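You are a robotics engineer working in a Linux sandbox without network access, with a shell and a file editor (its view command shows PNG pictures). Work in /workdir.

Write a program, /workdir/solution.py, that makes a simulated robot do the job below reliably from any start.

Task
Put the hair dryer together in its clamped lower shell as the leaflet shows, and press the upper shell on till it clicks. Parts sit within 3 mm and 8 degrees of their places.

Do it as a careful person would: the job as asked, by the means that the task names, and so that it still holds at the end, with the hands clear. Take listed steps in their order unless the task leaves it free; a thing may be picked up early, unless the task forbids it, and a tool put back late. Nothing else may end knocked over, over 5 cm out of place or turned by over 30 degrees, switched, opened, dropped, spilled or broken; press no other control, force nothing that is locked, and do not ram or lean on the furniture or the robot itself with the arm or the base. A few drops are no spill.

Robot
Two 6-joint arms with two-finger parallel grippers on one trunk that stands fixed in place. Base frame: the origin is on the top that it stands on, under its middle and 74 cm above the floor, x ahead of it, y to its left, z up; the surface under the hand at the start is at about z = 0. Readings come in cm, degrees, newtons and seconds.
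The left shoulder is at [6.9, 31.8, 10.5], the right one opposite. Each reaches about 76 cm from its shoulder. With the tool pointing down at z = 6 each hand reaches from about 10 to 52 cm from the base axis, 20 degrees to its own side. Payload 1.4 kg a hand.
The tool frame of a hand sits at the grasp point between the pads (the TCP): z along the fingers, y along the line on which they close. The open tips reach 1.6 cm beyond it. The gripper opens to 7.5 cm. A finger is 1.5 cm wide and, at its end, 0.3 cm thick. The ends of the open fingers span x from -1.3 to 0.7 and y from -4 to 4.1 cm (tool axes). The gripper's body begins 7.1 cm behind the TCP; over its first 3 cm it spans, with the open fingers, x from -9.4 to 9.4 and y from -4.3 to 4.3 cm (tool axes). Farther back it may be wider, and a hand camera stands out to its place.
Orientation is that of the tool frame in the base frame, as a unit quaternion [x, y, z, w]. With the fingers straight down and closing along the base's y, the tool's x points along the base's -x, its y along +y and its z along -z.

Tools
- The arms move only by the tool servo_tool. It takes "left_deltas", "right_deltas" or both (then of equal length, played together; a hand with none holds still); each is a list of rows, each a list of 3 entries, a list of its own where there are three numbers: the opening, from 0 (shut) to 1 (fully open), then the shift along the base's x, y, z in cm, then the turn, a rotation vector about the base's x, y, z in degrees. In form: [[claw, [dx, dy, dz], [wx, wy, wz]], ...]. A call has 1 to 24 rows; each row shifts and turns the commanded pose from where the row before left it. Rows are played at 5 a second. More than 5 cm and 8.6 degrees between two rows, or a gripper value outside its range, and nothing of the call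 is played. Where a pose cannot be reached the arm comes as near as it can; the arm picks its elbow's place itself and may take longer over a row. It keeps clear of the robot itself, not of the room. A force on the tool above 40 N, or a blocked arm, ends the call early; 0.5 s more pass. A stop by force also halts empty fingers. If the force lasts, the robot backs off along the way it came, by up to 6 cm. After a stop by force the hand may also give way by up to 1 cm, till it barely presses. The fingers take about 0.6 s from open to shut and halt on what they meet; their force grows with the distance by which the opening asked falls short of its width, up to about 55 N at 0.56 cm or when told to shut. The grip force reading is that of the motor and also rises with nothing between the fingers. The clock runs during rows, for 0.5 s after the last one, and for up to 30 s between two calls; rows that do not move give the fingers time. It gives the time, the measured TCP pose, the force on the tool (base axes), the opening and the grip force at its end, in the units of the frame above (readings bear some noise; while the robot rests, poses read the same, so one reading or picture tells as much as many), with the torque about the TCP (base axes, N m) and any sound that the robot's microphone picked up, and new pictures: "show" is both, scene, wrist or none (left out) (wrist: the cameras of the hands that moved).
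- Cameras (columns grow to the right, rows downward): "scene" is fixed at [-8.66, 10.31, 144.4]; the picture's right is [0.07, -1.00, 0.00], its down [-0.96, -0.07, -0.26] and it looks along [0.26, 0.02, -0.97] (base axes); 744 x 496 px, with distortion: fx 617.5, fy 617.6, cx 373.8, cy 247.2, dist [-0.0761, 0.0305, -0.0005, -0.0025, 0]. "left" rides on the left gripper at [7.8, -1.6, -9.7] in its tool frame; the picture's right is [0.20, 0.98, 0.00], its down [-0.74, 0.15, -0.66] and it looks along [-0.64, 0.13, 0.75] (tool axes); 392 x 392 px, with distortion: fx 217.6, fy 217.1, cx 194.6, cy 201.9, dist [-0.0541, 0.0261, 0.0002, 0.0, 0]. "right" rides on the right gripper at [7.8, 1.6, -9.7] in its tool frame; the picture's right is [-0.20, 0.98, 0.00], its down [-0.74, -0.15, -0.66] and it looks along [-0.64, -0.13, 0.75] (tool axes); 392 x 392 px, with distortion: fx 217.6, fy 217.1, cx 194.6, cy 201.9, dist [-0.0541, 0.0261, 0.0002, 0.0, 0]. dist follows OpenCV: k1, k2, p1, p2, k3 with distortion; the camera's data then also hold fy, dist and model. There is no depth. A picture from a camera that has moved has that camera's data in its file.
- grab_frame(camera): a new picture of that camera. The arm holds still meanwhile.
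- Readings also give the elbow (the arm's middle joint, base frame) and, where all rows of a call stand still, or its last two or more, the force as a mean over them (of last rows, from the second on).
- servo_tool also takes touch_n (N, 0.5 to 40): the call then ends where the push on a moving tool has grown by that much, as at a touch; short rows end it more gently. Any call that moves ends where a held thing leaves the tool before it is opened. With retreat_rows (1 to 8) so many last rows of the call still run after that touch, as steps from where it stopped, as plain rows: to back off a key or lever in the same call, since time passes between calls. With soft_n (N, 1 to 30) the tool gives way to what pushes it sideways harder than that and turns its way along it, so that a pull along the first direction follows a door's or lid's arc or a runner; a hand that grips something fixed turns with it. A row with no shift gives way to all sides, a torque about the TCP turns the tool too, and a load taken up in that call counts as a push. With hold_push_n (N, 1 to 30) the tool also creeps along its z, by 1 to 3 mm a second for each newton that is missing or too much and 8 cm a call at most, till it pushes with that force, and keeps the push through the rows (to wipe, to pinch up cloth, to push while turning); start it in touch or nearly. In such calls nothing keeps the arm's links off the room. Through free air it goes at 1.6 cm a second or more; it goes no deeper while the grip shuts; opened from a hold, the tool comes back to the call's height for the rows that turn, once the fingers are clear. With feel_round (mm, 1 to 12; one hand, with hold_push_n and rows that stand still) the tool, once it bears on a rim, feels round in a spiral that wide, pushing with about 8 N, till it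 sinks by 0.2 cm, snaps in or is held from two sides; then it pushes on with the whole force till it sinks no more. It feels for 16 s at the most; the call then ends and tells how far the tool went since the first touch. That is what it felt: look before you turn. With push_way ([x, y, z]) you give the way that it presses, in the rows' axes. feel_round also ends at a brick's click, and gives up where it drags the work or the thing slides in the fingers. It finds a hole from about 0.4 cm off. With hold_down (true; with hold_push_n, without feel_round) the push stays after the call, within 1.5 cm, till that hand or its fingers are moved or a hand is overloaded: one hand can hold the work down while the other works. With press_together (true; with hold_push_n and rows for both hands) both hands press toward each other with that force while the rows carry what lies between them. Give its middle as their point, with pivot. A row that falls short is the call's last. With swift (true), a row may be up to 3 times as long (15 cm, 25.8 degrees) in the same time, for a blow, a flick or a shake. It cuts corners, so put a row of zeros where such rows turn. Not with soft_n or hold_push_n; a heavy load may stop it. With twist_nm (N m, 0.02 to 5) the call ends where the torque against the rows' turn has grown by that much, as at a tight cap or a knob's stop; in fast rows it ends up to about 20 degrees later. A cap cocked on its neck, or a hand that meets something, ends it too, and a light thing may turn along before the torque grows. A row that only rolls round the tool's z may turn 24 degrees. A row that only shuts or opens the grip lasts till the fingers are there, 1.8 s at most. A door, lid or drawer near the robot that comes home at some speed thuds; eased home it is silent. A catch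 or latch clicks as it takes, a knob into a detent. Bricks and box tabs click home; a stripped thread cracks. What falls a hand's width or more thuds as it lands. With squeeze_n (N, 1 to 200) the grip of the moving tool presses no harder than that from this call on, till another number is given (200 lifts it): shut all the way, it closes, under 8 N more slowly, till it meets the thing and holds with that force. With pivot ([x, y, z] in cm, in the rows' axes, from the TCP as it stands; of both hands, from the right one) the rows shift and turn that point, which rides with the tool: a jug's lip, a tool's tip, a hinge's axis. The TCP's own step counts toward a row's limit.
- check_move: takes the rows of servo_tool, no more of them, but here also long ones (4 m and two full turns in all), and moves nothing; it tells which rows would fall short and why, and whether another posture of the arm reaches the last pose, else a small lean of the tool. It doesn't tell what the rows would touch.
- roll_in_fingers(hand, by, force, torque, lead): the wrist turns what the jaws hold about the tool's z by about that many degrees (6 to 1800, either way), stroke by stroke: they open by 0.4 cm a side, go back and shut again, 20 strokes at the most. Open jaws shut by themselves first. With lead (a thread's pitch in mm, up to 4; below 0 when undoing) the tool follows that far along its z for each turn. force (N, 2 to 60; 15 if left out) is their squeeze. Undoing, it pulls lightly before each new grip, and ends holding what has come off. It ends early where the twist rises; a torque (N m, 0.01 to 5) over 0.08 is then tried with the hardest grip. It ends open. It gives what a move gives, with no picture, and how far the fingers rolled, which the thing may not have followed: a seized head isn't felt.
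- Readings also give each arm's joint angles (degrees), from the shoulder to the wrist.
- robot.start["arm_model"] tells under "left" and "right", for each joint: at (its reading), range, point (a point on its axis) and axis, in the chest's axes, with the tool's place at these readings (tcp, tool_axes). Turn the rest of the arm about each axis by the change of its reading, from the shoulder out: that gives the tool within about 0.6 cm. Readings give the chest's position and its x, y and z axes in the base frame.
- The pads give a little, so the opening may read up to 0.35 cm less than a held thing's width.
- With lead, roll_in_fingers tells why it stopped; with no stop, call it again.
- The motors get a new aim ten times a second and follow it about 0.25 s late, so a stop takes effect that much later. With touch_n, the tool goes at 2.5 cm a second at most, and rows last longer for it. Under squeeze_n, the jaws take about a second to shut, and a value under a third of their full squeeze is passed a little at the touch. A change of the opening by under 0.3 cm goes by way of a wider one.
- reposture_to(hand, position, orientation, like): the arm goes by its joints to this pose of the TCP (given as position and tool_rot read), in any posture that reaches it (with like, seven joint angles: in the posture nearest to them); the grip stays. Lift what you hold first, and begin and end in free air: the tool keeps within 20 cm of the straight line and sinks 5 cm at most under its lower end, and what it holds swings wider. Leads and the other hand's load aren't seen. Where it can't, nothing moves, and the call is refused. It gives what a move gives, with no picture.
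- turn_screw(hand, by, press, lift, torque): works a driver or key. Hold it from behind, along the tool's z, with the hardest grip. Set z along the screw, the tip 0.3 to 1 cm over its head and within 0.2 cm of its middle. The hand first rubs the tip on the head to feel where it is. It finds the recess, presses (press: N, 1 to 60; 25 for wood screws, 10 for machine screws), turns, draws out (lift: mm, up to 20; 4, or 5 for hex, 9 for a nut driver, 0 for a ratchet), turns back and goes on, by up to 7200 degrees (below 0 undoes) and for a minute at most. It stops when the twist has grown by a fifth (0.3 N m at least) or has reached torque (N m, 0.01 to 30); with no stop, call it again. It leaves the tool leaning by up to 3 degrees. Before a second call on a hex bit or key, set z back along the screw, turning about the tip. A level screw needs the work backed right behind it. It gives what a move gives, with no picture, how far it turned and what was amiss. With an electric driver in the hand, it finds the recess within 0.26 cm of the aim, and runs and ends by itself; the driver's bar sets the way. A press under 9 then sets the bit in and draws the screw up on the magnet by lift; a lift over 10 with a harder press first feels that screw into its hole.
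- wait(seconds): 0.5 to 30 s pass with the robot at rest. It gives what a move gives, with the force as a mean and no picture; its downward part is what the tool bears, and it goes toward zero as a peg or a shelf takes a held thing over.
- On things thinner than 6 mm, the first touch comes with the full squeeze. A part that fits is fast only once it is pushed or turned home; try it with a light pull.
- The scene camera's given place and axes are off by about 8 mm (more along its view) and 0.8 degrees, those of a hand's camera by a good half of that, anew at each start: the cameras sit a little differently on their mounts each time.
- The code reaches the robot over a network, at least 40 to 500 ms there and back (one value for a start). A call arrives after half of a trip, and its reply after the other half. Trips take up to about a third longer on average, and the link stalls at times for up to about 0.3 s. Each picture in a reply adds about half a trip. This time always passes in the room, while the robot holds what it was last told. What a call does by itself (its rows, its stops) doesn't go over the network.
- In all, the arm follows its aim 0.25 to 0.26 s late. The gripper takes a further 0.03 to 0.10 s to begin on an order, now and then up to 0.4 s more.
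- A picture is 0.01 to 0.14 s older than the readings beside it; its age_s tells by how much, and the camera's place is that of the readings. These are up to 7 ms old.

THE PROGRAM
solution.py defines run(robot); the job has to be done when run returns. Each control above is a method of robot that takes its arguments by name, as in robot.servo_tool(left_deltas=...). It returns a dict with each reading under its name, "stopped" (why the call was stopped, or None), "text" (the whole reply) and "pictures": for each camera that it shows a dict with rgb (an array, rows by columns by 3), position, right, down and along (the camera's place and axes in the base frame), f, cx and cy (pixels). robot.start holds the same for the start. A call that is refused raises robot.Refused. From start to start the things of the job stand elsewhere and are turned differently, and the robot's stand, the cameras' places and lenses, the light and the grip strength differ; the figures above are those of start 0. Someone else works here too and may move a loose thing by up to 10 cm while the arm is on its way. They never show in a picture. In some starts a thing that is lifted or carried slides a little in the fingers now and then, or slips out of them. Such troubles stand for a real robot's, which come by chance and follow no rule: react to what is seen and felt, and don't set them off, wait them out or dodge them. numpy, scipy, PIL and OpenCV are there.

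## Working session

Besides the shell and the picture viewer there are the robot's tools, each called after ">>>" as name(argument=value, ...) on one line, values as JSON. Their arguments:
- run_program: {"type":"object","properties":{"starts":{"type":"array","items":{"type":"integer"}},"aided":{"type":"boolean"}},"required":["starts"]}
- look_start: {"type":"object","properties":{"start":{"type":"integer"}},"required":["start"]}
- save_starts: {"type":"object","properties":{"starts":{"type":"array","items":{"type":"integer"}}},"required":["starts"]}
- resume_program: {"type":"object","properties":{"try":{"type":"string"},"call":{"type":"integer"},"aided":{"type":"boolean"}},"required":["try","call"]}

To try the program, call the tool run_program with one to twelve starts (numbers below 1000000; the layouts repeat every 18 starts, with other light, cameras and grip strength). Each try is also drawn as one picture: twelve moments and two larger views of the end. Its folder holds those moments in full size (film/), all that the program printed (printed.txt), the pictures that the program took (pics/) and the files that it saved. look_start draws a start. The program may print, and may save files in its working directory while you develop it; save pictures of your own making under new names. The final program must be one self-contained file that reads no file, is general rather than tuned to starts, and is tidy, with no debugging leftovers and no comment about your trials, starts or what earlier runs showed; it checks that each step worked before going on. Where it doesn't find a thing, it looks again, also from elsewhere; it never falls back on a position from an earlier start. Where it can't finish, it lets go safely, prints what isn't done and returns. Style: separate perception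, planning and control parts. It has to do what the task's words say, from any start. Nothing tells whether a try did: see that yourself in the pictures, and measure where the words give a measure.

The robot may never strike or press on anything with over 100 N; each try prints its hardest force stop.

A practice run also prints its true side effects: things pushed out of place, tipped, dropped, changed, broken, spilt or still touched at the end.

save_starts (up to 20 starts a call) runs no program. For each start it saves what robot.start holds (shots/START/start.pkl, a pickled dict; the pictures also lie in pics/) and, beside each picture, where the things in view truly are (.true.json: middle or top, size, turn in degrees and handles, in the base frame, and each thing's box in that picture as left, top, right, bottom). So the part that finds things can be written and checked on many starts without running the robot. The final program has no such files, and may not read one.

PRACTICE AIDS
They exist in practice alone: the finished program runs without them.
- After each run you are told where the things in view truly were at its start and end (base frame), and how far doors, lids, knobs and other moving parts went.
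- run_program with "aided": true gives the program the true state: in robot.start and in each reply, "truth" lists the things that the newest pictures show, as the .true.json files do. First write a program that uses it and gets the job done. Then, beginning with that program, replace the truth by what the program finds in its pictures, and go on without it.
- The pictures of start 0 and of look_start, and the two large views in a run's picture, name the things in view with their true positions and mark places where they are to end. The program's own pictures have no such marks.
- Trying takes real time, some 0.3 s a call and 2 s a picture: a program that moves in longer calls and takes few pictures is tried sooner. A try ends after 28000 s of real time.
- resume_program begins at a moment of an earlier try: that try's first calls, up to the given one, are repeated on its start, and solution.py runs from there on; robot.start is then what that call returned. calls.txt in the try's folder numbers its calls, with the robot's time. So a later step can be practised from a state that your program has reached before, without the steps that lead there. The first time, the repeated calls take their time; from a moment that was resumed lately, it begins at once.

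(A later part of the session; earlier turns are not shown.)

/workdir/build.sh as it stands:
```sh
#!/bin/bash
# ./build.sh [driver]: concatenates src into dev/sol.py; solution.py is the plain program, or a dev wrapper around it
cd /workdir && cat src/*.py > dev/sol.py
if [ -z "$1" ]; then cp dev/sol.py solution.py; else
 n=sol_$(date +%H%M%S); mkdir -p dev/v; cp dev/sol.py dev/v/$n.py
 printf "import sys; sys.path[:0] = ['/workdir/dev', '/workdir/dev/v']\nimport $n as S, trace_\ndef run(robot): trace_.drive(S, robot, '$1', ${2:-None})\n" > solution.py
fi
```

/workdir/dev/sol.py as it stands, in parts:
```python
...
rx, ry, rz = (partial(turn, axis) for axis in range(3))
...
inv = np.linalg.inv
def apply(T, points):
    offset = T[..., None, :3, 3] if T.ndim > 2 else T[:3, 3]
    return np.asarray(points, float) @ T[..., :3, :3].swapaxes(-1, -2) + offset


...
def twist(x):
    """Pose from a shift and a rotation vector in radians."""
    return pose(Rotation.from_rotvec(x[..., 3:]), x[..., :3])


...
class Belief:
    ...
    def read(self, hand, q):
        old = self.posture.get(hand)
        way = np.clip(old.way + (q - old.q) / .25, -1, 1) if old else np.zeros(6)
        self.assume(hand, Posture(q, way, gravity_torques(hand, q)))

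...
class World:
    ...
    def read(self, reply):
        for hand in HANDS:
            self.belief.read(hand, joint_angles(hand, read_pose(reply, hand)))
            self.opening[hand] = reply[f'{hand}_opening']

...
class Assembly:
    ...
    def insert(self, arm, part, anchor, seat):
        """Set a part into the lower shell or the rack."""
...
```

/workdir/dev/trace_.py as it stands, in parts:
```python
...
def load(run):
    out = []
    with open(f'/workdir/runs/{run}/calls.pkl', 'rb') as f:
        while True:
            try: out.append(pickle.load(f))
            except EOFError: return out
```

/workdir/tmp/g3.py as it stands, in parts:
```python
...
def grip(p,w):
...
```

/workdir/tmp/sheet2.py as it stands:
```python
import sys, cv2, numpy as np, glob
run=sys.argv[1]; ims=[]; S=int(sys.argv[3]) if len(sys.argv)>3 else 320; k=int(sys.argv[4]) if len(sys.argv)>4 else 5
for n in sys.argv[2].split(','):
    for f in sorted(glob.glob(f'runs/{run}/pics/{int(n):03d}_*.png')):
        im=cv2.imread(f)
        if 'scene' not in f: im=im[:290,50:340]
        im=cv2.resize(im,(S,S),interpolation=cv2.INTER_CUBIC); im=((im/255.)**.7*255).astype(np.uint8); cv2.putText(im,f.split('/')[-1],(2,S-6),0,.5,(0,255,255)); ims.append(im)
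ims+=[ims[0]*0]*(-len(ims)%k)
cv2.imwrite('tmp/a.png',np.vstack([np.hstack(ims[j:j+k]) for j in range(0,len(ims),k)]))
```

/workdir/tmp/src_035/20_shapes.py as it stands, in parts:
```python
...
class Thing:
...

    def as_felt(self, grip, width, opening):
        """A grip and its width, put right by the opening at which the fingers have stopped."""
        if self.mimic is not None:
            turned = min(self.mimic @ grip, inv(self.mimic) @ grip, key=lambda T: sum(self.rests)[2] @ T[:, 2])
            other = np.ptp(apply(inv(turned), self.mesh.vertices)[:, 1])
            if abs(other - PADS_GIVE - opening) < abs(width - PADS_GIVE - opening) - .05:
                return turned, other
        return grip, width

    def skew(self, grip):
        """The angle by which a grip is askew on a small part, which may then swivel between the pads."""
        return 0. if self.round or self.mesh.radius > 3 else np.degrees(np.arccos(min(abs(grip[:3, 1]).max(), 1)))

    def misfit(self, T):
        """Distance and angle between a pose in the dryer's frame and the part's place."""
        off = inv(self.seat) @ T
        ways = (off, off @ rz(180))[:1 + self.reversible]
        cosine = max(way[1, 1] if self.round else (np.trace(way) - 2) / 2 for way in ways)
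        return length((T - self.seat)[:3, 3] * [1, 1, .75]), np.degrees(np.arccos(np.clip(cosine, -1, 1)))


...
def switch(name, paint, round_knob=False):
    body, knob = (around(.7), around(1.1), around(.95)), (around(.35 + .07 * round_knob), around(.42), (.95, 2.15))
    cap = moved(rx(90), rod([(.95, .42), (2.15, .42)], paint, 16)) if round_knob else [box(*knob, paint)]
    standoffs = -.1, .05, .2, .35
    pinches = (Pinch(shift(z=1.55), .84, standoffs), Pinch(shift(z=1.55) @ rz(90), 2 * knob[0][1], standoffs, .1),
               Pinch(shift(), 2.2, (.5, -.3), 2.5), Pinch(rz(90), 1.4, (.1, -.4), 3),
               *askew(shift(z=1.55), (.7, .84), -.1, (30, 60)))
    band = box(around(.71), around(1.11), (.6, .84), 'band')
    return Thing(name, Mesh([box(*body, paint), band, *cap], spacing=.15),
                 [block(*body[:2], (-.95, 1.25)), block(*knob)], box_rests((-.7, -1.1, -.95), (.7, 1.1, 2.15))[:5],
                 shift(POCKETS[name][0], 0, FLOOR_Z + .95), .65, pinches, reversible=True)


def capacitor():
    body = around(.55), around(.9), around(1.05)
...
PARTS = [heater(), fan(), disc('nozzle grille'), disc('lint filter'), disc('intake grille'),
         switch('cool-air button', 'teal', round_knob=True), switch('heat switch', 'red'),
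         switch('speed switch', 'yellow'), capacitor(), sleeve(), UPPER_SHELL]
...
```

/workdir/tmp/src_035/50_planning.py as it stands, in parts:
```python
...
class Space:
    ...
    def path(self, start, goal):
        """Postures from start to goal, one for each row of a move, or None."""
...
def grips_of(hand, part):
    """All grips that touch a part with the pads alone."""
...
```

```bash
cd /workdir && sed -n '/^class Grip/,$p' src/50_planning.py; grep -n "^def \|^class " dev/trace_.py; sed -n '/^def drive/,$p' dev/trace_.py | head -70
```

```text
class Grip:
    T: np.ndarray        # the tool's pose in the part's frame
    width: float
    cost: float
    taken: bool = False  # a grip that is already taken may come nearer to the limits


@dataclass(eq=False)
class Step:
    """Where a hand is to take hold of a part, or to let go of the one that it holds."""
    hand: str
    tool: np.ndarray
    width: float
    anchor: Thing        # what takes the part in there; none on the table


def hand_balls(hand, opening):
    return np.vstack([PALM_BALLS, CAMERA_BALL[hand], finger_balls(opening)])


def grips_of(hand, part):
    """All grips that touch a part with the pads alone."""
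    grips = []
    for pinch in part.pinches:
        balls = hand_balls(hand, pinch.width + .3)
        for (rank, standoff), side, tilt in product(enumerate(pinch.standoffs), (0, 180), TILTS):
            T = pinch.T @ rz(side) @ ry(tilt) @ shift(-pinch.corner, 0, standoff + TIP) @ DOWN
            gap = min((block.distance(apply(T, balls[:, :3])) - balls[:, 3]).min() for block in part.blocks)
            if abs(tilt) <= 50 if pinch.inside else gap > 0:
                grips.append(Grip(T, pinch.width, pinch.cost + .2 * rank))
    return grips


def table_places(world, part):
    """Poses in which a part can be put down clear of everything, and what each costs."""
    taken = world.wall_distance(TopView.CELLS) < 4
    for block in world.blocks(but=[part]):
        taken |= block.distance(np.insert(TopView.CELLS, 2, min(block.T[2, 3], 5), -1)) < .3
    clear, bare = distance_transform_edt(~taken, TopView.CELL), world.overview.share('table')
    x, y, yaw = grid(np.arange(10, 68, 5), np.arange(-55, 66, 5),
                     np.arange(0, 180 if part.reversible and not part.round else 360, 30)).T
    usual, present = part.rests[0], part.rest_near(world.pose(part))
    rests = [usual, present, *part.brinks] if abs(present - usual).max() > .5 else [usual]
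    places = np.concatenate([shift(x, y) @ rz(yaw) @ shift(*-part.middle(rest)[:2]) @ rest for rest in rests])
    outline = apply(places, thinned(part.mesh.points, 40))[..., :2]
    covered = np.clip((outline - TopView.CELLS[0, 0]) / TopView.CELL, 0, np.subtract(taken.shape, 1))
    at = tuple(np.moveaxis(covered, -1, 0).astype(int))
    free = clear[at].min(1)
    cost = np.exp(-free / 3) + 1.5 * (1 - bare[at].mean(1))
    return places[free > 1.5], cost[free > 1.5]


def press_pose(world, point):
    """The hand that best presses on a point of the dryer, and its pose in the dryer's frame."""
    lean, side, yaw = grid(range(-30, 31, 10), range(-30, 31, 10), range(0, 360, 30)).T
    poses = shift(*point) @ ry(lean) @ rx(side) @ rz(yaw) @ shift(z=TIP) @ DOWN
    options = []
    for hand in HANDS:
        q = joint_angles(hand, shift(z=np.array([[0], [HOVER]])) @ world.pose(LOWER_SHELL) @ poses)
        room = joint_room(q).min(0)
        cost = (np.hypot(lean, side) / 20 + np.exp(-room / 8) + abs(q[0, :, 5]) / 200
                + length(world.pose(LOWER_SHELL)[:3, 3] - BASE[hand]) / 50)
        order = [k for k in np.argsort(cost) if room[k] > ROOM + 1][:40]
        if order:
            gaps = Space(world, hand, 0., [UPPER_SHELL, *PARTS], other=PARK).gaps(q[0, order])
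            options += [(cost[k], hand, poses[k]) for k, gap in zip(order, gaps) if gap > .5]
    return min(options, key=lambda option: option[0])[1:] if options else None


class Router:
    """Finds the best chain of grips that takes a part to its seat. Between two grips the part is put down.
    A move is a hand with a grip; each has a cost at each place. Steps that have failed before are shunned.
    A hand may come nearer to things than its model allows by `slack`."""
    PUT_DOWN, SHUNNED = 2., 1.5

    def __init__(self, world, part, failed=(), slack=.1):
        self.world, self.part, self.failed, self.slack = world, part, failed, slack
        twins, self.twin_costs = part.twins
        spots, spot_costs = table_places(world, part)
        self.anchors = dict.fromkeys(range(len(twins)), LOWER_SHELL)
        if part in DISC_PARTS and RACK in world.known:
            spots = np.concatenate([world.homes(part)[1] @ twins, spots])
            spot_costs = np.r_[self.twin_costs, spot_costs]
            self.anchors.update(dict.fromkeys(range(len(twins), 2 * len(twins)), RACK))
        self.places = np.concatenate([world.pose(LOWER_SHELL) @ part.seat @ twins, spots, world.pose(part) @ twins])
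        self.place_costs = np.r_[self.twin_costs, spot_costs + self.PUT_DOWN, np.full(len(twins), np.inf)]
        self.seats, self.spots, self.origins = np.split(np.arange(len(self.places)), [len(twins), -len(twins)])
        self.spaces = {hand: Space(world, hand, but=[part], loaded=False, other=PARK) for hand in HANDS}
        self.moves = [(hand, grip) for hand in HANDS for grip in grips_of(hand, part)]
        self.fresh = len(self.moves)
        if holder := world.holder(part):
            self.moves += [(holder, Grip(twin @ inv(world.belief.local(part.name)), world.widths[holder], cost, True))
                           for twin, cost in zip(*part.twins)]
        self.costs = np.array([self.reach_costs(*move) for move in self.moves], np.float32)
        self.checked = np.zeros(self.costs.shape, bool)

    def postures(self, hand, grip, places):
        """Joint angles at the grip and above it."""
        T = self.places[places] @ grip.T
        return joint_angles(hand, np.array([T, raised(T, HOVER)]))

    def reach_costs(self, hand, grip):
        balls, T = hand_balls(hand, grip.width), self.places @ grip.T
        lean, lowest = 180 - tilt_of(T), (T[:, 2, :3] @ balls[:, :3].T - balls[:, 3]).min(1) + T[:, 2, 3]
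        reach = length(T[:, :3, 3] - BASE[hand])
        places = np.flatnonzero((lean < 85) & (lowest > .1 - self.slack - .6 * grip.taken) & (reach < 78))
        room = self.world.belief.room(hand, self.postures(hand, grip, places)).min(0) + 2.5 * grip.taken
        seated = places < len(self.seats)
        cost = (grip.cost + (.6 + .6 * seated) * (lean[places] / 40) ** 2
                + seated * np.maximum(reach[places] - 52, 0) / 8)
        cost += np.exp(-np.maximum(room - ROOM, 0) / 4)
        for step in self.failed:
            if step.hand == hand and len(places):
                change = difference(step.tool, T[places])
                cost += self.SHUNNED * np.exp(-np.square(change / [3, 3, 3, 25, 25, 25]).sum(1))
        costs = np.full(len(T), np.inf)
        costs[places] = np.where(room > ROOM + 1, cost, np.inf)
        if self.part.skew(grip.T) > 10:
            costs[self.seats] = np.inf
        return costs

    def check(self, move, places):
        """Add the cost of tight room to a move at those places. Tells if there was news."""
        places = places[~self.checked[move, places] & np.isfinite(self.costs[move, places])]
        if len(places):
            hand, grip = self.moves[move]
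            q = self.postures(hand, grip, places).reshape(-1, 6)
            opening = grip.width + (1.2 if grip.width > SNUG else .5)
            wide, narrow = (self.spaces[hand].gaps(q, *options).reshape(2, -1).min(0) + .2 * grip.taken
                            for options in ((opening,), (grip.width, .15)))
            wide = np.minimum(wide, narrow)
            cost = .5 * np.exp(-np.maximum(wide, 0) / .15) + 12 * np.maximum(-wide, 0)
            self.costs[move, places] += np.where(narrow > -self.slack - .4 * grip.taken, cost, np.inf)
            self.checked[move, places] = True
        return len(places) > 0

    def chain(self):
        """Total cost, and the (move, from, to) of each step of the cheapest chain as far as it has been checked."""
        onward, stages = np.full(len(self.places), np.inf), []
        for _ in range(4):
            onward[self.seats] = 0
            totals = self.costs + (self.place_costs + onward).astype(np.float32)
            targets, carried = totals.argmin(1), totals.min(1)
            picks = (self.costs + carried[:, None])[:self.fresh]
            stages.append((targets, picks.argmin(0)))
            onward = picks.min(0)
        held = len(self.moves) > self.fresh
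        starts = carried[self.fresh:] if held else onward[self.origins] + self.twin_costs
        steps, place = [], None if held else self.origins[starts.argmin()]
        for targets, picks in stages[::-1]:
            move = self.fresh + starts.argmin() if place is None else picks[place]
            steps.append((move, place, targets[move]))
            place = targets[move]
            if place in self.seats:
                break
        return starts.min(), steps

    def step(self, move, place):
        hand, grip = self.moves[move]
        return Step(hand, self.places[place] @ grip.T, grip.width, self.anchors.get(place))

    def next_step(self):
        """The first step of the best chain, or None."""
        for _ in range(1500):
            cost, steps = self.chain()
            if not np.isfinite(cost):
                return None
            news = False
            for move, origin, target in steps:
                news |= self.check(move, np.unique([target, *([] if origin is None else [origin])]))
                if news:
                    self.check(move, np.argsort(self.costs[move] + self.place_costs)[:12])
            if not news:
                move, origin, target = steps[0]
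                return self.step(move, target if origin is None else origin)
        return None

    def way_down(self):
        """A step that puts the part that is held down anywhere, or None."""
        move = self.fresh + self.twin_costs.argmin()
        self.check(move, self.spots[np.argsort((self.costs[move] + self.place_costs)[self.spots])[:100]])
        costs = np.where(self.checked[move], self.costs[move] + self.place_costs, np.inf)[self.spots]
        return self.step(move, self.spots[costs.argmin()]) if np.isfinite(costs.min()) else None
4:class Tap:
19:def drive(S, robot, name, arg):
26:def load(run):
def drive(S, robot, name, arg):
    import importlib, drivers
    tap = Tap(robot); t = time.process_time()
    try: getattr(drivers, name)(S, tap, arg)
    except Exception: traceback.print_exc(file=sys.stdout)
    import resource
    print('calls', tap.n, 'cpu %.0f s' % (time.process_time() - t), 'robot time', tap.last.get('t'), 'MB', resource.getrusage(0).ru_maxrss // 1024)
def load(run):
    out = []
    with open(f'/workdir/runs/{run}/calls.pkl', 'rb') as f:
        while True:
            try: out.append(pickle.load(f))
            except EOFError: return out
```

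```bash
cd /workdir && ls runs/035_start136/pics | grep png | sort -n | awk -F_ '$1>=400 && $1<510' | tr '\n' ' ' | sed 's/.png//g'; rm -f tmp/a.png; python tmp/sheet2.py 035_start136 462,464,469,471,477,480,486,488,494,496 300 5
```

```text
413_left 415_left 417_left 422_left 424_left 430_left 432_left 440_left 459_left 462_right 464_right 469_right 471_right 477_right 480_right 486_left 488_left 494_left 496_left 506_left 508_left 
```

View /workdir/tmp/a.png

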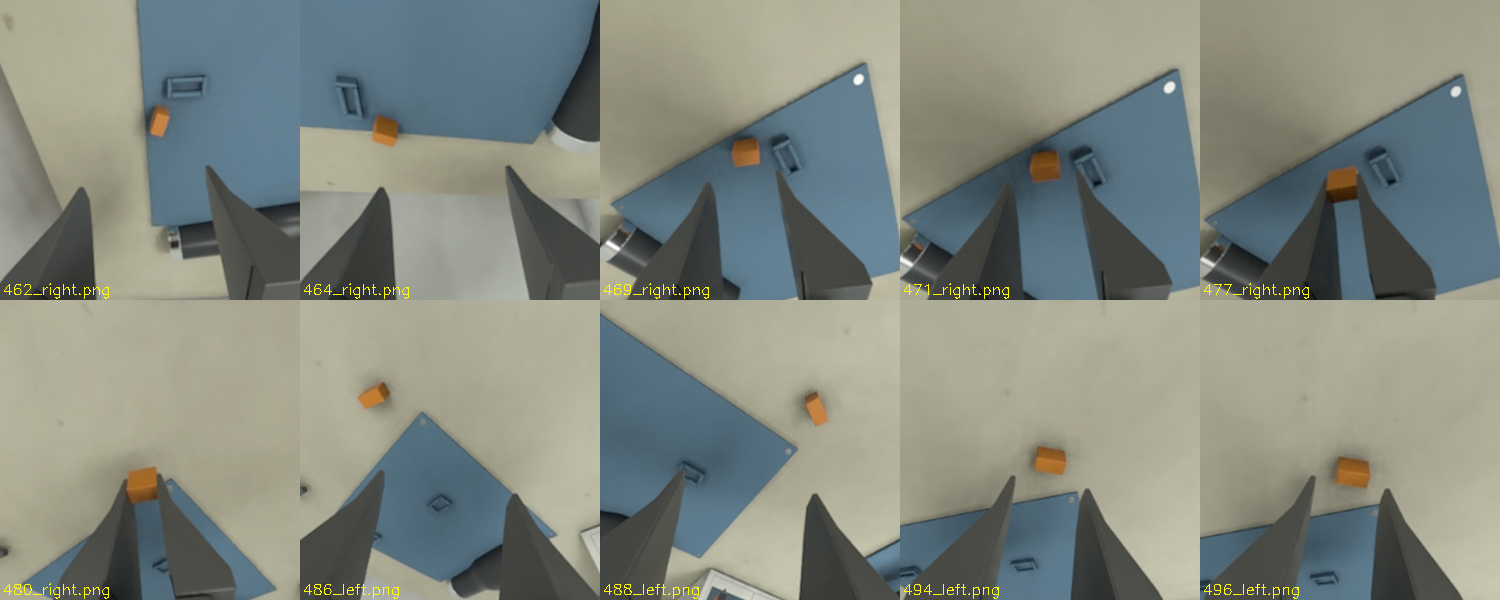

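```bash
cd /workdir && grep -n "PADS_GIVE\|^TILTS" src/*.py; wc -l dev/drivers.py; sed -n '/^def instrument/,$p' dev/drivers.py | head -150; grep -n "^def " dev/drivers.py
```

```text
src/10_geometry.py:125:PADS_GIVE = .07
src/20_shapes.py:188:            if abs(other - PADS_GIVE - opening) < abs(width - PADS_GIVE - opening) - .05:
src/50_planning.py:13:TILTS = grid(range(-180, 180, 90), (0, 10, 20, 30, 40, 43, 47, 50, 60, 70, 80)).sum(1)
207 dev/drivers.py
def instrument(S, tap):
    f=open('log.txt','w'); tr=open('tracks.pkl','wb'); st={'goal':None}
    def log(*a): print('[%d]'%tap.n,*a,file=f,flush=True)
    def wrap(cls,name):
        def deco(fn):
            old=getattr(cls,name); setattr(cls,name,lambda self,*a,**k: fn(old,self,*a,**k))
        return deco
    def yaw(T): return np.degrees(np.arctan2(T[1,0]-T[0,1],T[0,0]+T[1,1]))
    def vs(w,th):
        t=tap.truth.get(NAMES.get(th.name,th.name))
        if th not in w.known or th not in S.PARTS: return ''
        T=w.pose(th); s='at %s y%.0f'%(th.middle(T),yaw(T))
        if t: s+=' err %s y%.0f (t%s)'%(th.middle(T)-t['centre'],(yaw(T)-t['yaw']-90+90)%180-90,t['tilt'])
        if th in w.evidence: s+=' ev%.1f'%w.evidence[th]
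        if w.holder(th): s+=' loc %s'%(S.untwist(w.belief.local(th.name)@S.inv(st.get('L',np.eye(4))))*[1,1,1,57.3,57.3,57.3])
        return s
    @wrap(S.World,'picture')
    def _(old,w,cam,data): p=old(w,cam,data); p.n=tap.n; return p
    @wrap(S.World,'track')
    def _(old,w,p,th,*a,**k):
        with w.at(p): T0=w.relation(p,th)(w.belief.x)
        fit=old(w,p,th,*a,**k)
        with w.at(p): T1=w.relation(p,th)(w.belief.x)
        pickle.dump((p.n,p.camera,th.name,T0,T1,fit and fit.quality),tr); tr.flush()
        d=S.difference(p.pose@T0,p.pose@T1)
        log('  track',p.n,th.name,'q%.2f c%.2f e%.2f n%d d%s'%(fit.quality,fit.colours,fit.edges,fit.size,d) if fit else 'FAIL',vs(w,th)); return fit
    @wrap(S.World,'recognise')
    def _(old,w,th,pics,*a):
        t=time.process_time(); q=old(w,th,pics,*a); log('recognise',th.name,[p.n for p in pics],'q%.2f'%q,vs(w,th),'%.0fs'%(time.process_time()-t))
        for p in pics[-3:] if a else []:
            if q:
                with w.at(p): T1=w.relation(p,th)(w.belief.x)
                pickle.dump((p.n,p.camera,th.name,T1,T1,q),tr)
        return q
    @wrap(S.Router,'next_step')
    def _(old,r):
        t0=time.process_time(); out=old(r); cost,steps=r.chain()
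        log('ROUTE',r.part.name,'NONE' if out is None else ' > '.join('%s lean%.0f w%.1f to %s'%(r.moves[m][0],180-S.tilt_of(r.places[t]@r.moves[m][1].T),r.moves[m][1].width,r.places[t][:2,3].round()) for m,o,t in steps)+' %.1f (%.0fs)'%(cost,time.process_time()-t0)); return out
    @wrap(S.Arm,'send')
    def _(old,arm,*a,**k):
        try: return old(arm,*a,**k)
        finally:
            if st['goal'] is not None: log('     ',st['what'],S.difference(st['goal'],arm.tool),'F',np.round(arm.reply[arm.hand+'_force'],1),'o',arm.reply[arm.hand+'_opening'])
    for name in ('settle','line_up','push','lower','wriggle'):
        @wrap(S.Arm,name)
        def _(old,arm,goal,*a,name=name,**k):
            st['goal'],st['what']=goal,name
            try: return old(arm,goal,*a,**k)
            finally: st['goal']=None
    @wrap(S.Arm,'set_opening')
    def _(old,arm,o,**k): old(arm,o,**k); log('opening',arm.hand,'%.2f ->'%o,arm.reply[arm.hand+'_opening'],'grip',arm.reply[arm.hand+'_grasp_force'])
    for name in ('pick','put_down','insert','find','press','recover','survey','check_inside'):
        if hasattr(S.Assembly,name):
            @wrap(S.Assembly,name)
            def _(old,job,*a,name=name,**k):
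                if name=='pick': st['L']=S.inv(a[2])@job.world.pose(a[1])
                log(name.upper(),*[getattr(x,'name',getattr(x,'hand','')) for x in a],'t',tap.last.get('t'))
                try: return old(job,*a,**k)
                except S.Setback as e: log('SETBACK',e); raise
    @wrap(S.Assembly,'in_place')
    def _(old,job,part):
        ok=old(job,part); T=job.world.in_dryer(part)
        if S.length(T[:3,3]-part.seat[:3,3])<3: log('IN PLACE?',part.name,ok,T[:3,3]-part.seat[:3,3],np.round(part.misfit(T),2),'truth',tap.truth.get(NAMES.get(part.name,part.name)))
        return ok
    return log
def job(S, tap, arg):
    log=instrument(S,tap); job=S.Assembly(tap)
    if arg is None: return job.run()
    job.prepare()
    for k in arg:
        try: job.fit(S.PARTS[k]) if k<10 else job.close()
        except S.Setback as e:
            print('GAVE UP',e)
            if any(job.world.held(h) for h in S.HANDS): break
    print('fitted',[p.name[:6] for p in job.fitted])
    job.withdraw()
def dither(S, tap, arg):
    job=S.Assembly(tap); w=job.world; rng=np.random.default_rng(1); hand='left'; arm=job.arms[hand]
    w.survey.append(w.picture('scene', tap.start['pictures']['scene'])); w.map_room()
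    for h in S.HANDS: job.park(h)
    A=np.array([.45,.8,.6,.7,.45,.5])
    def wave(amp,n,rep): return np.repeat([amp*(1-k/n)*(-1)**k for k in range(n)],rep)
    modes={'plain':None,'1.3/6/1':wave(1.3,6,1),'2/8/1':wave(2,8,1),'1.2/6/2':wave(1.2,6,2)}
    res={m:[] for m in modes}
    w.survey.append(job.scene()); w.study_survey(); base=S.shift(38,22,13.5)@S.ry(-12)@S.DOWN
    arm.travel(S.joint_angles(hand,base))
    for trial in range(9):
        for m,wv in modes.items():
            goal=S.stepped(base,rng.uniform(-1,1,6)*[2,3,1,2,2,4]); arm.bias*=.5
            arm.glide(S.shift(z=1.5)@goal); arm.glide(goal); E=[S.difference(goal,arm.tool)]
            for k in range(4):
                if wv is None: arm.correct(goal); arm.send([arm.command_for(goal)])
                else:
                    if k: arm.correct(goal)
                    else: arm.bias*=1
                    c=arm.command_for(goal); q=S.joint_angles(hand,c)
                    arm.send(list(S.tool_pose(hand,q+np.outer(wv,A*[1,1,-1,1,1,1])))+[c])
                E.append(S.difference(goal,arm.tool))
            res[m].append(E)
    for m,E in res.items():
        E=np.array(E); print(m); 
        for k in range(5): print('   ',k,'rms',np.sqrt((E[:,k]**2).mean(0)).round(3).tolist())
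def drop(S, tap, arg):
    """lets go of some parts on their way, to practise finding them again"""
    log=instrument(S,tap); job=S.Assembly(tap); job.PATIENCE=4
    fit,drops=arg; rng=np.random.default_rng(int(abs(tap.start['pictures']['scene']['position'][0])*1e4))
    left={S.PARTS[k]:int(rng.integers(4,24)) for k in drops}; old=S.Arm.send
    def send(arm,commands,**k):
        part=arm.world.held(arm.hand); commands=list(commands)
        if part not in left: return old(arm,commands,**k)
        if left[part]>len(commands): left[part]-=len(commands); return old(arm,commands,**k)
        n=left.pop(part); old(arm,commands[:n],**k)
        log('LET GO',part.name,'at',part.middle(arm.world.pose(part)))
        c=min(1,(arm.world.opening[arm.hand]+1)/7.5); z=[0,0,0]
        arm.reply=tap.servo_tool(**{arm.hand+'_deltas':[[c,z,z]]*3+[[0,z,z]]*2},show='none'); arm.world.read(arm.reply)
        raise S.Setback('let go')
    S.Arm.send=send
    job.prepare()
    for k in fit:
        try: job.fit(S.PARTS[k]) if k<10 else job.close()
        except S.Setback as e:
            print('GAVE UP',e)
            if any(job.world.held(h) for h in S.HANDS): break
    print('fitted',[p.name[:6] for p in job.fitted])
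    job.withdraw()
def roll(S, tap, arg):
    """lets go of the sleeve till it lies rolled"""
    log=instrument(S,tap); job=S.Assembly(tap); job.PATIENCE=7; part=S.PARTS[9]
    rng=np.random.default_rng(3); st={'left':int(rng.integers(8,14)),'drops':0}; old=S.Arm.send
    def send(arm,commands,**k):
        commands=list(commands)
        if abs(tap.truth.get('cord sleeve',{}).get('tilt',0))>45: st['drops']=9
        if arm.world.held(arm.hand) is not part or st['drops']>3: return old(arm,commands,**k)
        if st['left']>len(commands): st['left']-=len(commands); return old(arm,commands,**k)
        old(arm,commands[:st['left']],**k); st['left']=int(rng.integers(8,14)); st['drops']+=1
        log('LET GO',part.name,'at',part.middle(arm.world.pose(part)))
        c=min(1,(arm.world.opening[arm.hand]+1)/7.5); z=[0,0,0]
        arm.reply=tap.servo_tool(**{arm.hand+'_deltas':[[c,z,z]]*3+[[0,z,z]]*2},show='none'); arm.world.read(arm.reply)
        raise S.Setback('let go')
    S.Arm.send=send
    job.prepare()
    try: job.fit(part)
    except S.Setback as e: print('GAVE UP',e)
    print('fitted',[p.name[:6] for p in job.fitted])
    job.withdraw()
def base(S, tap, arg):
    job=S.Assembly(tap); job.prepare(); w=job.world; job.park('right'); out=[]
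    best=None
    q=S.aimed_postures(w,'left',S.BASE['right']-[0,0,3],w.rng.uniform(25,40,60000)); q=q[S.joint_room(q)>6]
    sp=S.Space(w,'left',other=S.PARK); q=q[:3000]; q=q[sp.gaps(q)>4]; eyes=S.camera_poses(w,'left',q)[:,:3,3]; print(len(q))
3:def instrument(S, tap):
68:def job(S, tap, arg):
79:def dither(S, tap, arg):
105:def drop(S, tap, arg):
128:def roll(S, tap, arg):
148:def base(S, tap, arg):
171:def selfmap(S, tap, arg):
188:def skew(S, tap, arg):
```

```bash
cd /workdir && python - <<'E'
import glob,re,numpy as np
o=[]
for f in sorted(glob.glob('runs/0[12]*/log.txt')+glob.glob('runs/03*/log.txt')):
    cur=None
    for l in open(f):
        if ' PICK ' in l: cur='capacitor' in l
        elif cur and 'opening' in l and ' 0.00 ->' in l:
            o.append((float(l.split('->')[1].split()[0]),f[5:-8])); 
        elif 'INSERT' in l or 'PUT_DOWN' in l: cur=None
v=np.array([x[0] for x in o]); print(len(v)); 
u,c=np.unique(v.round(2),return_counts=True); print({float(a):int(b) for a,b in zip(u,c)})
print([x for x in o if x[0]>1.85])
E
python - <<'E'
import sys; sys.path.insert(0,'/workdir/dev')
import os; os.chdir('/workdir')
def edit(f,*pairs):
    s=open(f).read()
    for a,b in pairs:
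        assert s.count(a)==1,(f,a,s.count(a)); s=s.replace(a,b)
    open(f,'w').write(s)
edit('src/20_shapes.py',
("""    def as_felt(self, grip, width, opening):
        \"\"\"A grip and its width, put right by the opening at which the fingers have stopped.\"\"\"
        if self.mimic is not None:
            turned = min(self.mimic @ grip, inv(self.mimic) @ grip, key=lambda T: sum(self.rests)[2] @ T[:, 2])
            other = np.ptp(apply(inv(turned), self.mesh.vertices)[:, 1])
""","""    def span(self, grip):
        \"\"\"The part's extent along the line on which a grip closes.\"\"\"
        return np.ptp(apply(inv(grip), self.mesh.vertices)[:, 1])

    def as_felt(self, grip, width, opening):
        \"\"\"A grip and its width, put right by the opening at which the fingers have stopped.\"\"\"
        if self.mimic is not None:
            turned = min(self.mimic @ grip, inv(self.mimic) @ grip, key=lambda T: sum(self.rests)[2] @ T[:, 2])
            other = self.span(turned)
"""),
("""    def misfit(self, T):""","""    def vouched_for(self, grip):
        \"\"\"Whether a grip leaves no doubt how the part sits in it: it is square, and its width rules out the mimic.\"\"\"
        telling = self.mimic is None or abs(self.span(self.mimic @ grip) - self.span(grip)) > .1
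        return telling and self.skew(grip) <= 10

    def misfit(self, T):"""),
("""                 pinches, reversible=True)


def sleeve""","""                 pinches, reversible=True, mimic=rx(90))


def sleeve"""))
edit('src/50_planning.py',("if self.part.skew(grip.T) > 10:","if not self.part.vouched_for(grip.T):"))
E
./build.sh && python - <<'E'
import sys; sys.path.insert(0,'/workdir'); import solution as S, numpy as np, collections
for p in (S.PARTS[8],S.PARTS[9]):
    print(p.name, collections.Counter((round(g.width,2),bool(p.vouched_for(g.T))) for g in S.grips_of('left',p)))
    # a taken grip that is a little off
    g=[g for g in S.grips_of('left',p)]
    for w in sorted({round(x.width,2) for x in g}):
        G=[x for x in g if round(x.width,2)==w][0]; rng=np.random.default_rng(0)
        print('  ',w,np.mean([p.vouched_for(S.twist(np.r_[0,0,0,rng.normal(0,2,3)*S.DEG])@G.T) for _ in range(300)]))
E
```

```text
48
{0.99: 1, 1.0: 2, 1.02: 1, 1.03: 3, 1.04: 2, 1.69: 3, 1.7: 1, 1.71: 11, 1.72: 11, 1.73: 6, 1.74: 2, 1.75: 3, 1.97: 1, 1.99: 1}
[(1.97, '031_start36'), (1.99, '031_start70')]
capacitor Counter({(1.8, True): 176, (1.1, False): 176, (np.float64(2.1), False): 176})
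   1.1 0.0
   1.8 1.0
   2.1 0.0
cord sleeve Counter({(2.16, True): 264, (4.6, False): 176, (4.7, False): 176, (np.float64(2.16), False): 100, (2.36, True): 88})
   2.16 1.0
   2.36 1.0
   4.6 0.0
   4.7 0.0
```

```bash
cd /workdir && python - <<'E'
import glob
run='035_start136'
calls=[l.split() for l in open(f'runs/{run}/calls.txt')]
grabs=[c for c in calls if c[3]=='grab_frame']
pics=sorted({int(f.split('/')[-1].split('_')[0]) for f in glob.glob(f'runs/{run}/pics/*.png')})[1:]
print([(p,g[0]) for p,g in zip(pics,grabs) if 476<p<497])
E
./build.sh job "[0]"; cat solution.py
```

```text
[(477, '432'), (480, '435'), (486, '441'), (488, '443'), (494, '448'), (496, '450')]
import sys; sys.path[:0] = ['/workdir/dev', '/workdir/dev/v']
import sol_201019 as S, trace_
def run(robot): trace_.drive(S, robot, 'job', [0])
```

>>> run_program(starts=[135], aided=true)

```text
start 135: the program ran to its end; ended at 113 s after 62 calls; force stops 0; side effects: none; picture: runs/039_start135/film.png
truly, at the start (base frame, cm): nozzle grille middle [21.0, 1.5, 3.0], turned 0.0 degrees; lint filter middle [16.0, 2.5, 4.1], turned 0.0 degrees; intake grille middle [11.0, 2.5, 4.1], turned 0.0 degrees; heater coil middle [16.4, 22.8, 2.6], turned 65.0 degrees; fan motor middle [23.1, -13.4, 3.6], turned 96.0 degrees; cool-air button middle [59.3, -17.2, 1.6], turned -42.0 degrees; heat switch middle [44.9, -14.9, 1.6], turned -133.0 degrees; speed switch middle [55.3, 0.0, 1.6], turned 4.0 degrees; capacitor middle [62.3, 9.7, 1.1], turned 115.0 degrees; cord sleeve middle [56.5, 17.9, 1.2], turned 39.0 degrees; upper dryer shell middle [84.9, 15.0, 2.2], turned 136.0 degrees; leaflet middle [43.3, 33.8, 13.3], turned -3.0 degrees
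truly, at the end (base frame, cm): nozzle grille middle [21.0, 1.5, 3.0], turned 0.0 degrees; lint filter middle [16.0, 2.5, 4.1], turned 0.0 degrees; intake grille middle [11.0, 2.5, 4.1], turned 0.0 degrees; heater coil middle [32.4, 10.5, 5.1], turned 0.0 degrees; fan motor middle [23.1, -13.4, 3.6], turned 96.0 degrees; cool-air button middle [59.3, -17.2, 1.6], turned -42.0 degrees; heat switch middle [44.9, -14.9, 1.6], turned -133.0 degrees; speed switch middle [55.3, 0.0, 1.6], turned 4.0 degrees; capacitor middle [62.3, 9.7, 1.1], turned 115.0 degrees; cord sleeve middle [56.5, 17.9, 1.2], turned 39.0 degrees; upper dryer shell middle [84.9, 15.0, 2.2], turned 136.0 degrees; leaflet middle [43.3, 33.8, 13.3], turned -3.0 degrees
fitted ['heater']
calls 62 cpu 19 s robot time 112.5 MB 212
```

```bash
cd /workdir && grep -v "settle\|line_up" runs/039_start135/log.txt | sed -n '/FIND/,$p' | cut -c1-200 | head -50; python - <<'E'
import sys; sys.path[:0]=['dev']; import trace_, numpy as np
from scipy.spatial.transform import Rotation as R
c=trace_.load('039_start135'); print(type(c[0]), len(c))
for k,x in enumerate(c):
    r=x[-1] if isinstance(x,(tuple,list)) else x
    if isinstance(r,dict) and 'left_position' in r and 48<k<62: print(k,r['left_position'],R.from_quat(r['left_tool_rot']).as_matrix()[:,2].round(2),r['left_opening'],r['left_force'])
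E
```

```text
[17] FIND heater coil t None
[20]   track 20 rack q1.14 c0.95 e0.93 n514 d[-0.4   0.24 -0.11  0.33  0.35 -0.35] 
[20] recognise heater coil [20] q0.82 at [16.26 23.    2.55] y153 err [-0.14  0.2  -0.05] y-2 (t0) 0s
[22]   track 22 lower shell q0.87 c0.92 e0.56 n605 d[-0.   -0.22  0.09 -0.18 -0.11 -0.22] 
[22]   track 22 rack q1.19 c0.97 e0.99 n311 d[-0.04 -0.01  0.07 -0.11  0.06  0.01] 
[22]   track 22 heater coil q0.99 c0.63 e0.55 n589 d[ 0.1  -0.07 -0.04  0.83 -0.43  0.28] at [16.2  23.05  2.56] y154 err [-0.2   0.25 -0.04] y-1 (t0)
[22] recognise heater coil [20, 22] q0.84 at [16.2  23.05  2.56] y154 err [-0.2   0.25 -0.04] y-1 (t0) 1s
[22] ROUTE heater coil left lean0 w5.4 to [32. 11.] 0.3 (0s)
[22] PICK left heater coil   t None
[25]   track 25 rack q1.10 c0.97 e0.85 n508 d[-0.05 -0.11  0.03 -0.22 -0.14 -0.18] 
[25]   track 25 heater coil q0.64 c0.57 e0.26 n488 d[ 0.03 -0.12 -0.02 -0.24 -0.35  0.13] at [16.17 22.94  2.56] y154 err [-0.23  0.14 -0.04] y-1 (t0)
[27]   track 27 rack q1.07 c0.96 e0.80 n485 d[-0.   -0.06  0.03 -0.1  -0.04 -0.04] 
[27]   track 27 heater coil q0.66 c0.56 e0.28 n514 d[ 0.02 -0.05 -0.03 -0.24 -0.18  0.15] at [16.21 22.89  2.55] y154 err [-0.19  0.09 -0.05] y-1 (t0)
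[30] opening left 0.00 -> 5.35 grip 31.6
[32]   track 32 rack q1.12 c0.96 e0.88 n496 d[-0.02 -0.03  0.02 -0.05 -0.05 -0.08] 
[32]   track 32 heater coil q0.74 c0.60 e0.33 n561 d[ 0.03 -0.01 -0.17 -0.8  -1.49 -0.1 ] at [16.18 23.07  5.37] y154 err [-0.12  0.17 -0.03] y0 (t2) loc [-0.04 -0.    0.15  0.06 -1.54  0.08]
[32] ROUTE heater coil left lean2 w5.4 to [32. 11.] 0.2 (0s)
[32] INSERT left heater coil lower shell  t None
[34]   track 34 lower shell q0.89 c0.85 e0.63 n752 d[ 0.03 -0.06  0.15 -0.1  -0.07 -0.06] 
[34]   track 34 rack q1.06 c0.98 e0.77 n422 d[ 0.02 -0.05  0.04 -0.04  0.1   0.07] 
[34]   track 34 heater coil q0.78 c0.71 e0.31 n586 d[-0.    0.01 -0.    0.18 -0.1   0.03] at [32.48 10.49  8.81] y91 err [-0.02 -0.01  0.01] y-0 (t10) loc [-0.04 -0.01  0.15 -0.05 -1.32  0.06]
[42]   track 42 lower shell q0.86 c0.79 e0.63 n746 d[ 0.01 -0.06  0.03 -0.04 -0.02 -0.03] 
[42]   track 42 rack q1.07 c0.98 e0.79 n404 d[ 0.02 -0.05  0.03 -0.03  0.06  0.08] 
[42]   track 42 heater coil q0.79 c0.73 e0.31 n589 d[-0.    0.01  0.    0.11 -0.09  0.04] at [32.4  10.67  7.19] y90 err [ 0.1  -0.03  0.09] y-0 (t10) loc [-0.03 -0.01  0.14 -0.13 -1.19  0.03]
[49]       lower [ 0.06 -0.03  1.12 -0.04 -0.23 -0.18] F [-0.1  0.9  1.5] o 5.32
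[50]       lower [ 0.04 -0.07  1.07 -0.12 -0.14 -0.18] F [-1.1  1.7 -0.2] o 5.32
[51]       lower [ 0.03 -0.06  1.04 -0.05 -0.06 -0.11] F [ 0.8  0.1 -0.1] o 5.32
[52]       lower [ 0.03 -0.04  0.76 -0.06 -0.07 -0.04] F [ 0.5 -0.2  0.6] o 5.32
[53]       lower [ 0.   -0.    0.47 -0.06 -0.07 -0.05] F [ 1.  -0.7  0.4] o 5.32
[54]       lower [ 0.02 -0.02  0.45 -0.14 -0.15 -0.05] F [ 2.9 -2.8  3.8] o 5.32
[55]       lower [ 0.03 -0.05  0.03 -0.31 -0.32 -0.06] F [ 1.2 -0.3  2.4] o 5.32
[56]       lower [ 0.05 -0.05  0.01 -0.31 -0.32 -0.04] F [ 0.1 -1.4  3.9] o 5.32
[57]       lower [ 0.05 -0.03 -0.03 -0.38 -0.39 -0.06] F [-1.1  0.4  5.3] o 5.32
[59] opening left 7.50 -> 7.52 grip 0.1
[61]   track 61 lower shell q0.87 c0.82 e0.62 n779 d[ 0.05  0.    0.05 -0.01 -0.07  0.03] 
[61]   track 61 rack q1.06 c0.98 e0.77 n393 d[ 0.01  0.01 -0.01  0.01  0.02 -0.04] 
[61]   track 61 heater coil q0.83 c0.63 e0.39 n491 d[-0.21 -0.05 -0.08  0.54 -0.91 -0.17] at [32.28 10.47  5.1 ] y90 err [-0.12 -0.03  0.  ] y-0 (t9)
[61] IN PLACE? heater coil True [-0.09  0.18 -0.08] [0.21 1.29] truth {'name': 'heater coil', 'centre': [32.4, 10.5, 5.1], 'size': [5.4, 5.2, 5.2], 'yaw': 0.0, 'tilt': 9, 'foot_top_z': [2.2, 8.1]}
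<class 'tuple'> 63
49 [32.49, 10.28, 8.65] [-0.01  0.01 -1.  ] 5.32 [-0.1, 0.9, 1.5]
50 [32.44, 10.22, 8.6] [-0.01  0.01 -1.  ] 5.32 [-1.1, 1.7, -0.2]
51 [32.45, 10.26, 8.57] [-0.01  0.01 -1.  ] 5.32 [0.8, 0.1, -0.1]
52 [32.47, 10.32, 8.28] [-0.01  0.01 -1.  ] 5.32 [0.5, -0.2, 0.6]
53 [32.44, 10.37, 7.99] [-0.01  0.01 -1.  ] 5.32 [1.0, -0.7, 0.4]
54 [32.46, 10.35, 7.97] [-0.01  0.01 -1.  ] 5.32 [2.9, -2.8, 3.8]
55 [32.43, 10.29, 7.55] [-0.01  0.   -1.  ] 5.32 [1.2, -0.3, 2.4]
56 [32.47, 10.32, 7.53] [-0.01  0.   -1.  ] 5.32 [0.1, -1.4, 3.9]
57 [32.49, 10.36, 7.5] [-0.01  0.   -1.  ] 5.32 [-1.1, 0.4, 5.3]
58 [32.45, 10.36, 7.55] [-0.01  0.   -1.  ] 5.32 [0.2, -0.5, 2.4]
59 [32.4, 10.38, 7.55] [-0.01  0.   -1.  ] 7.52 [0.1, 0.1, 0.2]
60 [32.27, 10.6, 10.45] [-0.03  0.02 -1.  ] 7.52 [-0.6, 0.0, -0.4]
```

```bash
cd /workdir && ls runs/039_start135/pics | grep png | tr '\n' ' '; rm -f tmp/a.png; python - <<'E'
import cv2,numpy as np,glob
L=sorted(glob.glob('runs/039_start135/pics/*_left.png'))[-6:-1]+[f'runs/035_start135/pics/{n:03d}_left.png' for n in (35,42,58,70,73,96,188,350,597,761)]
ims=[]
for f in L:
    im=cv2.imread(f)[70:240,110:280]; im=cv2.resize(im,(340,340),interpolation=cv2.INTER_CUBIC); im=((im/255.)**.7*255).astype(np.uint8)
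    for y in (100,200): im[y,::4]=(0,0,255)
    cv2.putText(im,f[5:8]+' '+f.split('/')[-1],(2,334),0,.5,(0,255,255)); ims.append(im)
cv2.imwrite('tmp/a.png',np.vstack([np.hstack(ims[j:j+5]) for j in range(0,15,5)]))
E
```

```text
000_left.png 000_right.png 000_scene.png 004_scene.png 007_left.png 009_left.png 012_left.png 016_right.png 018_right.png 022_right.png 026_left.png 029_left.png 033_left.png 035_left.png 041_left.png 044_left.png 053_left.png 075_left.png 
```

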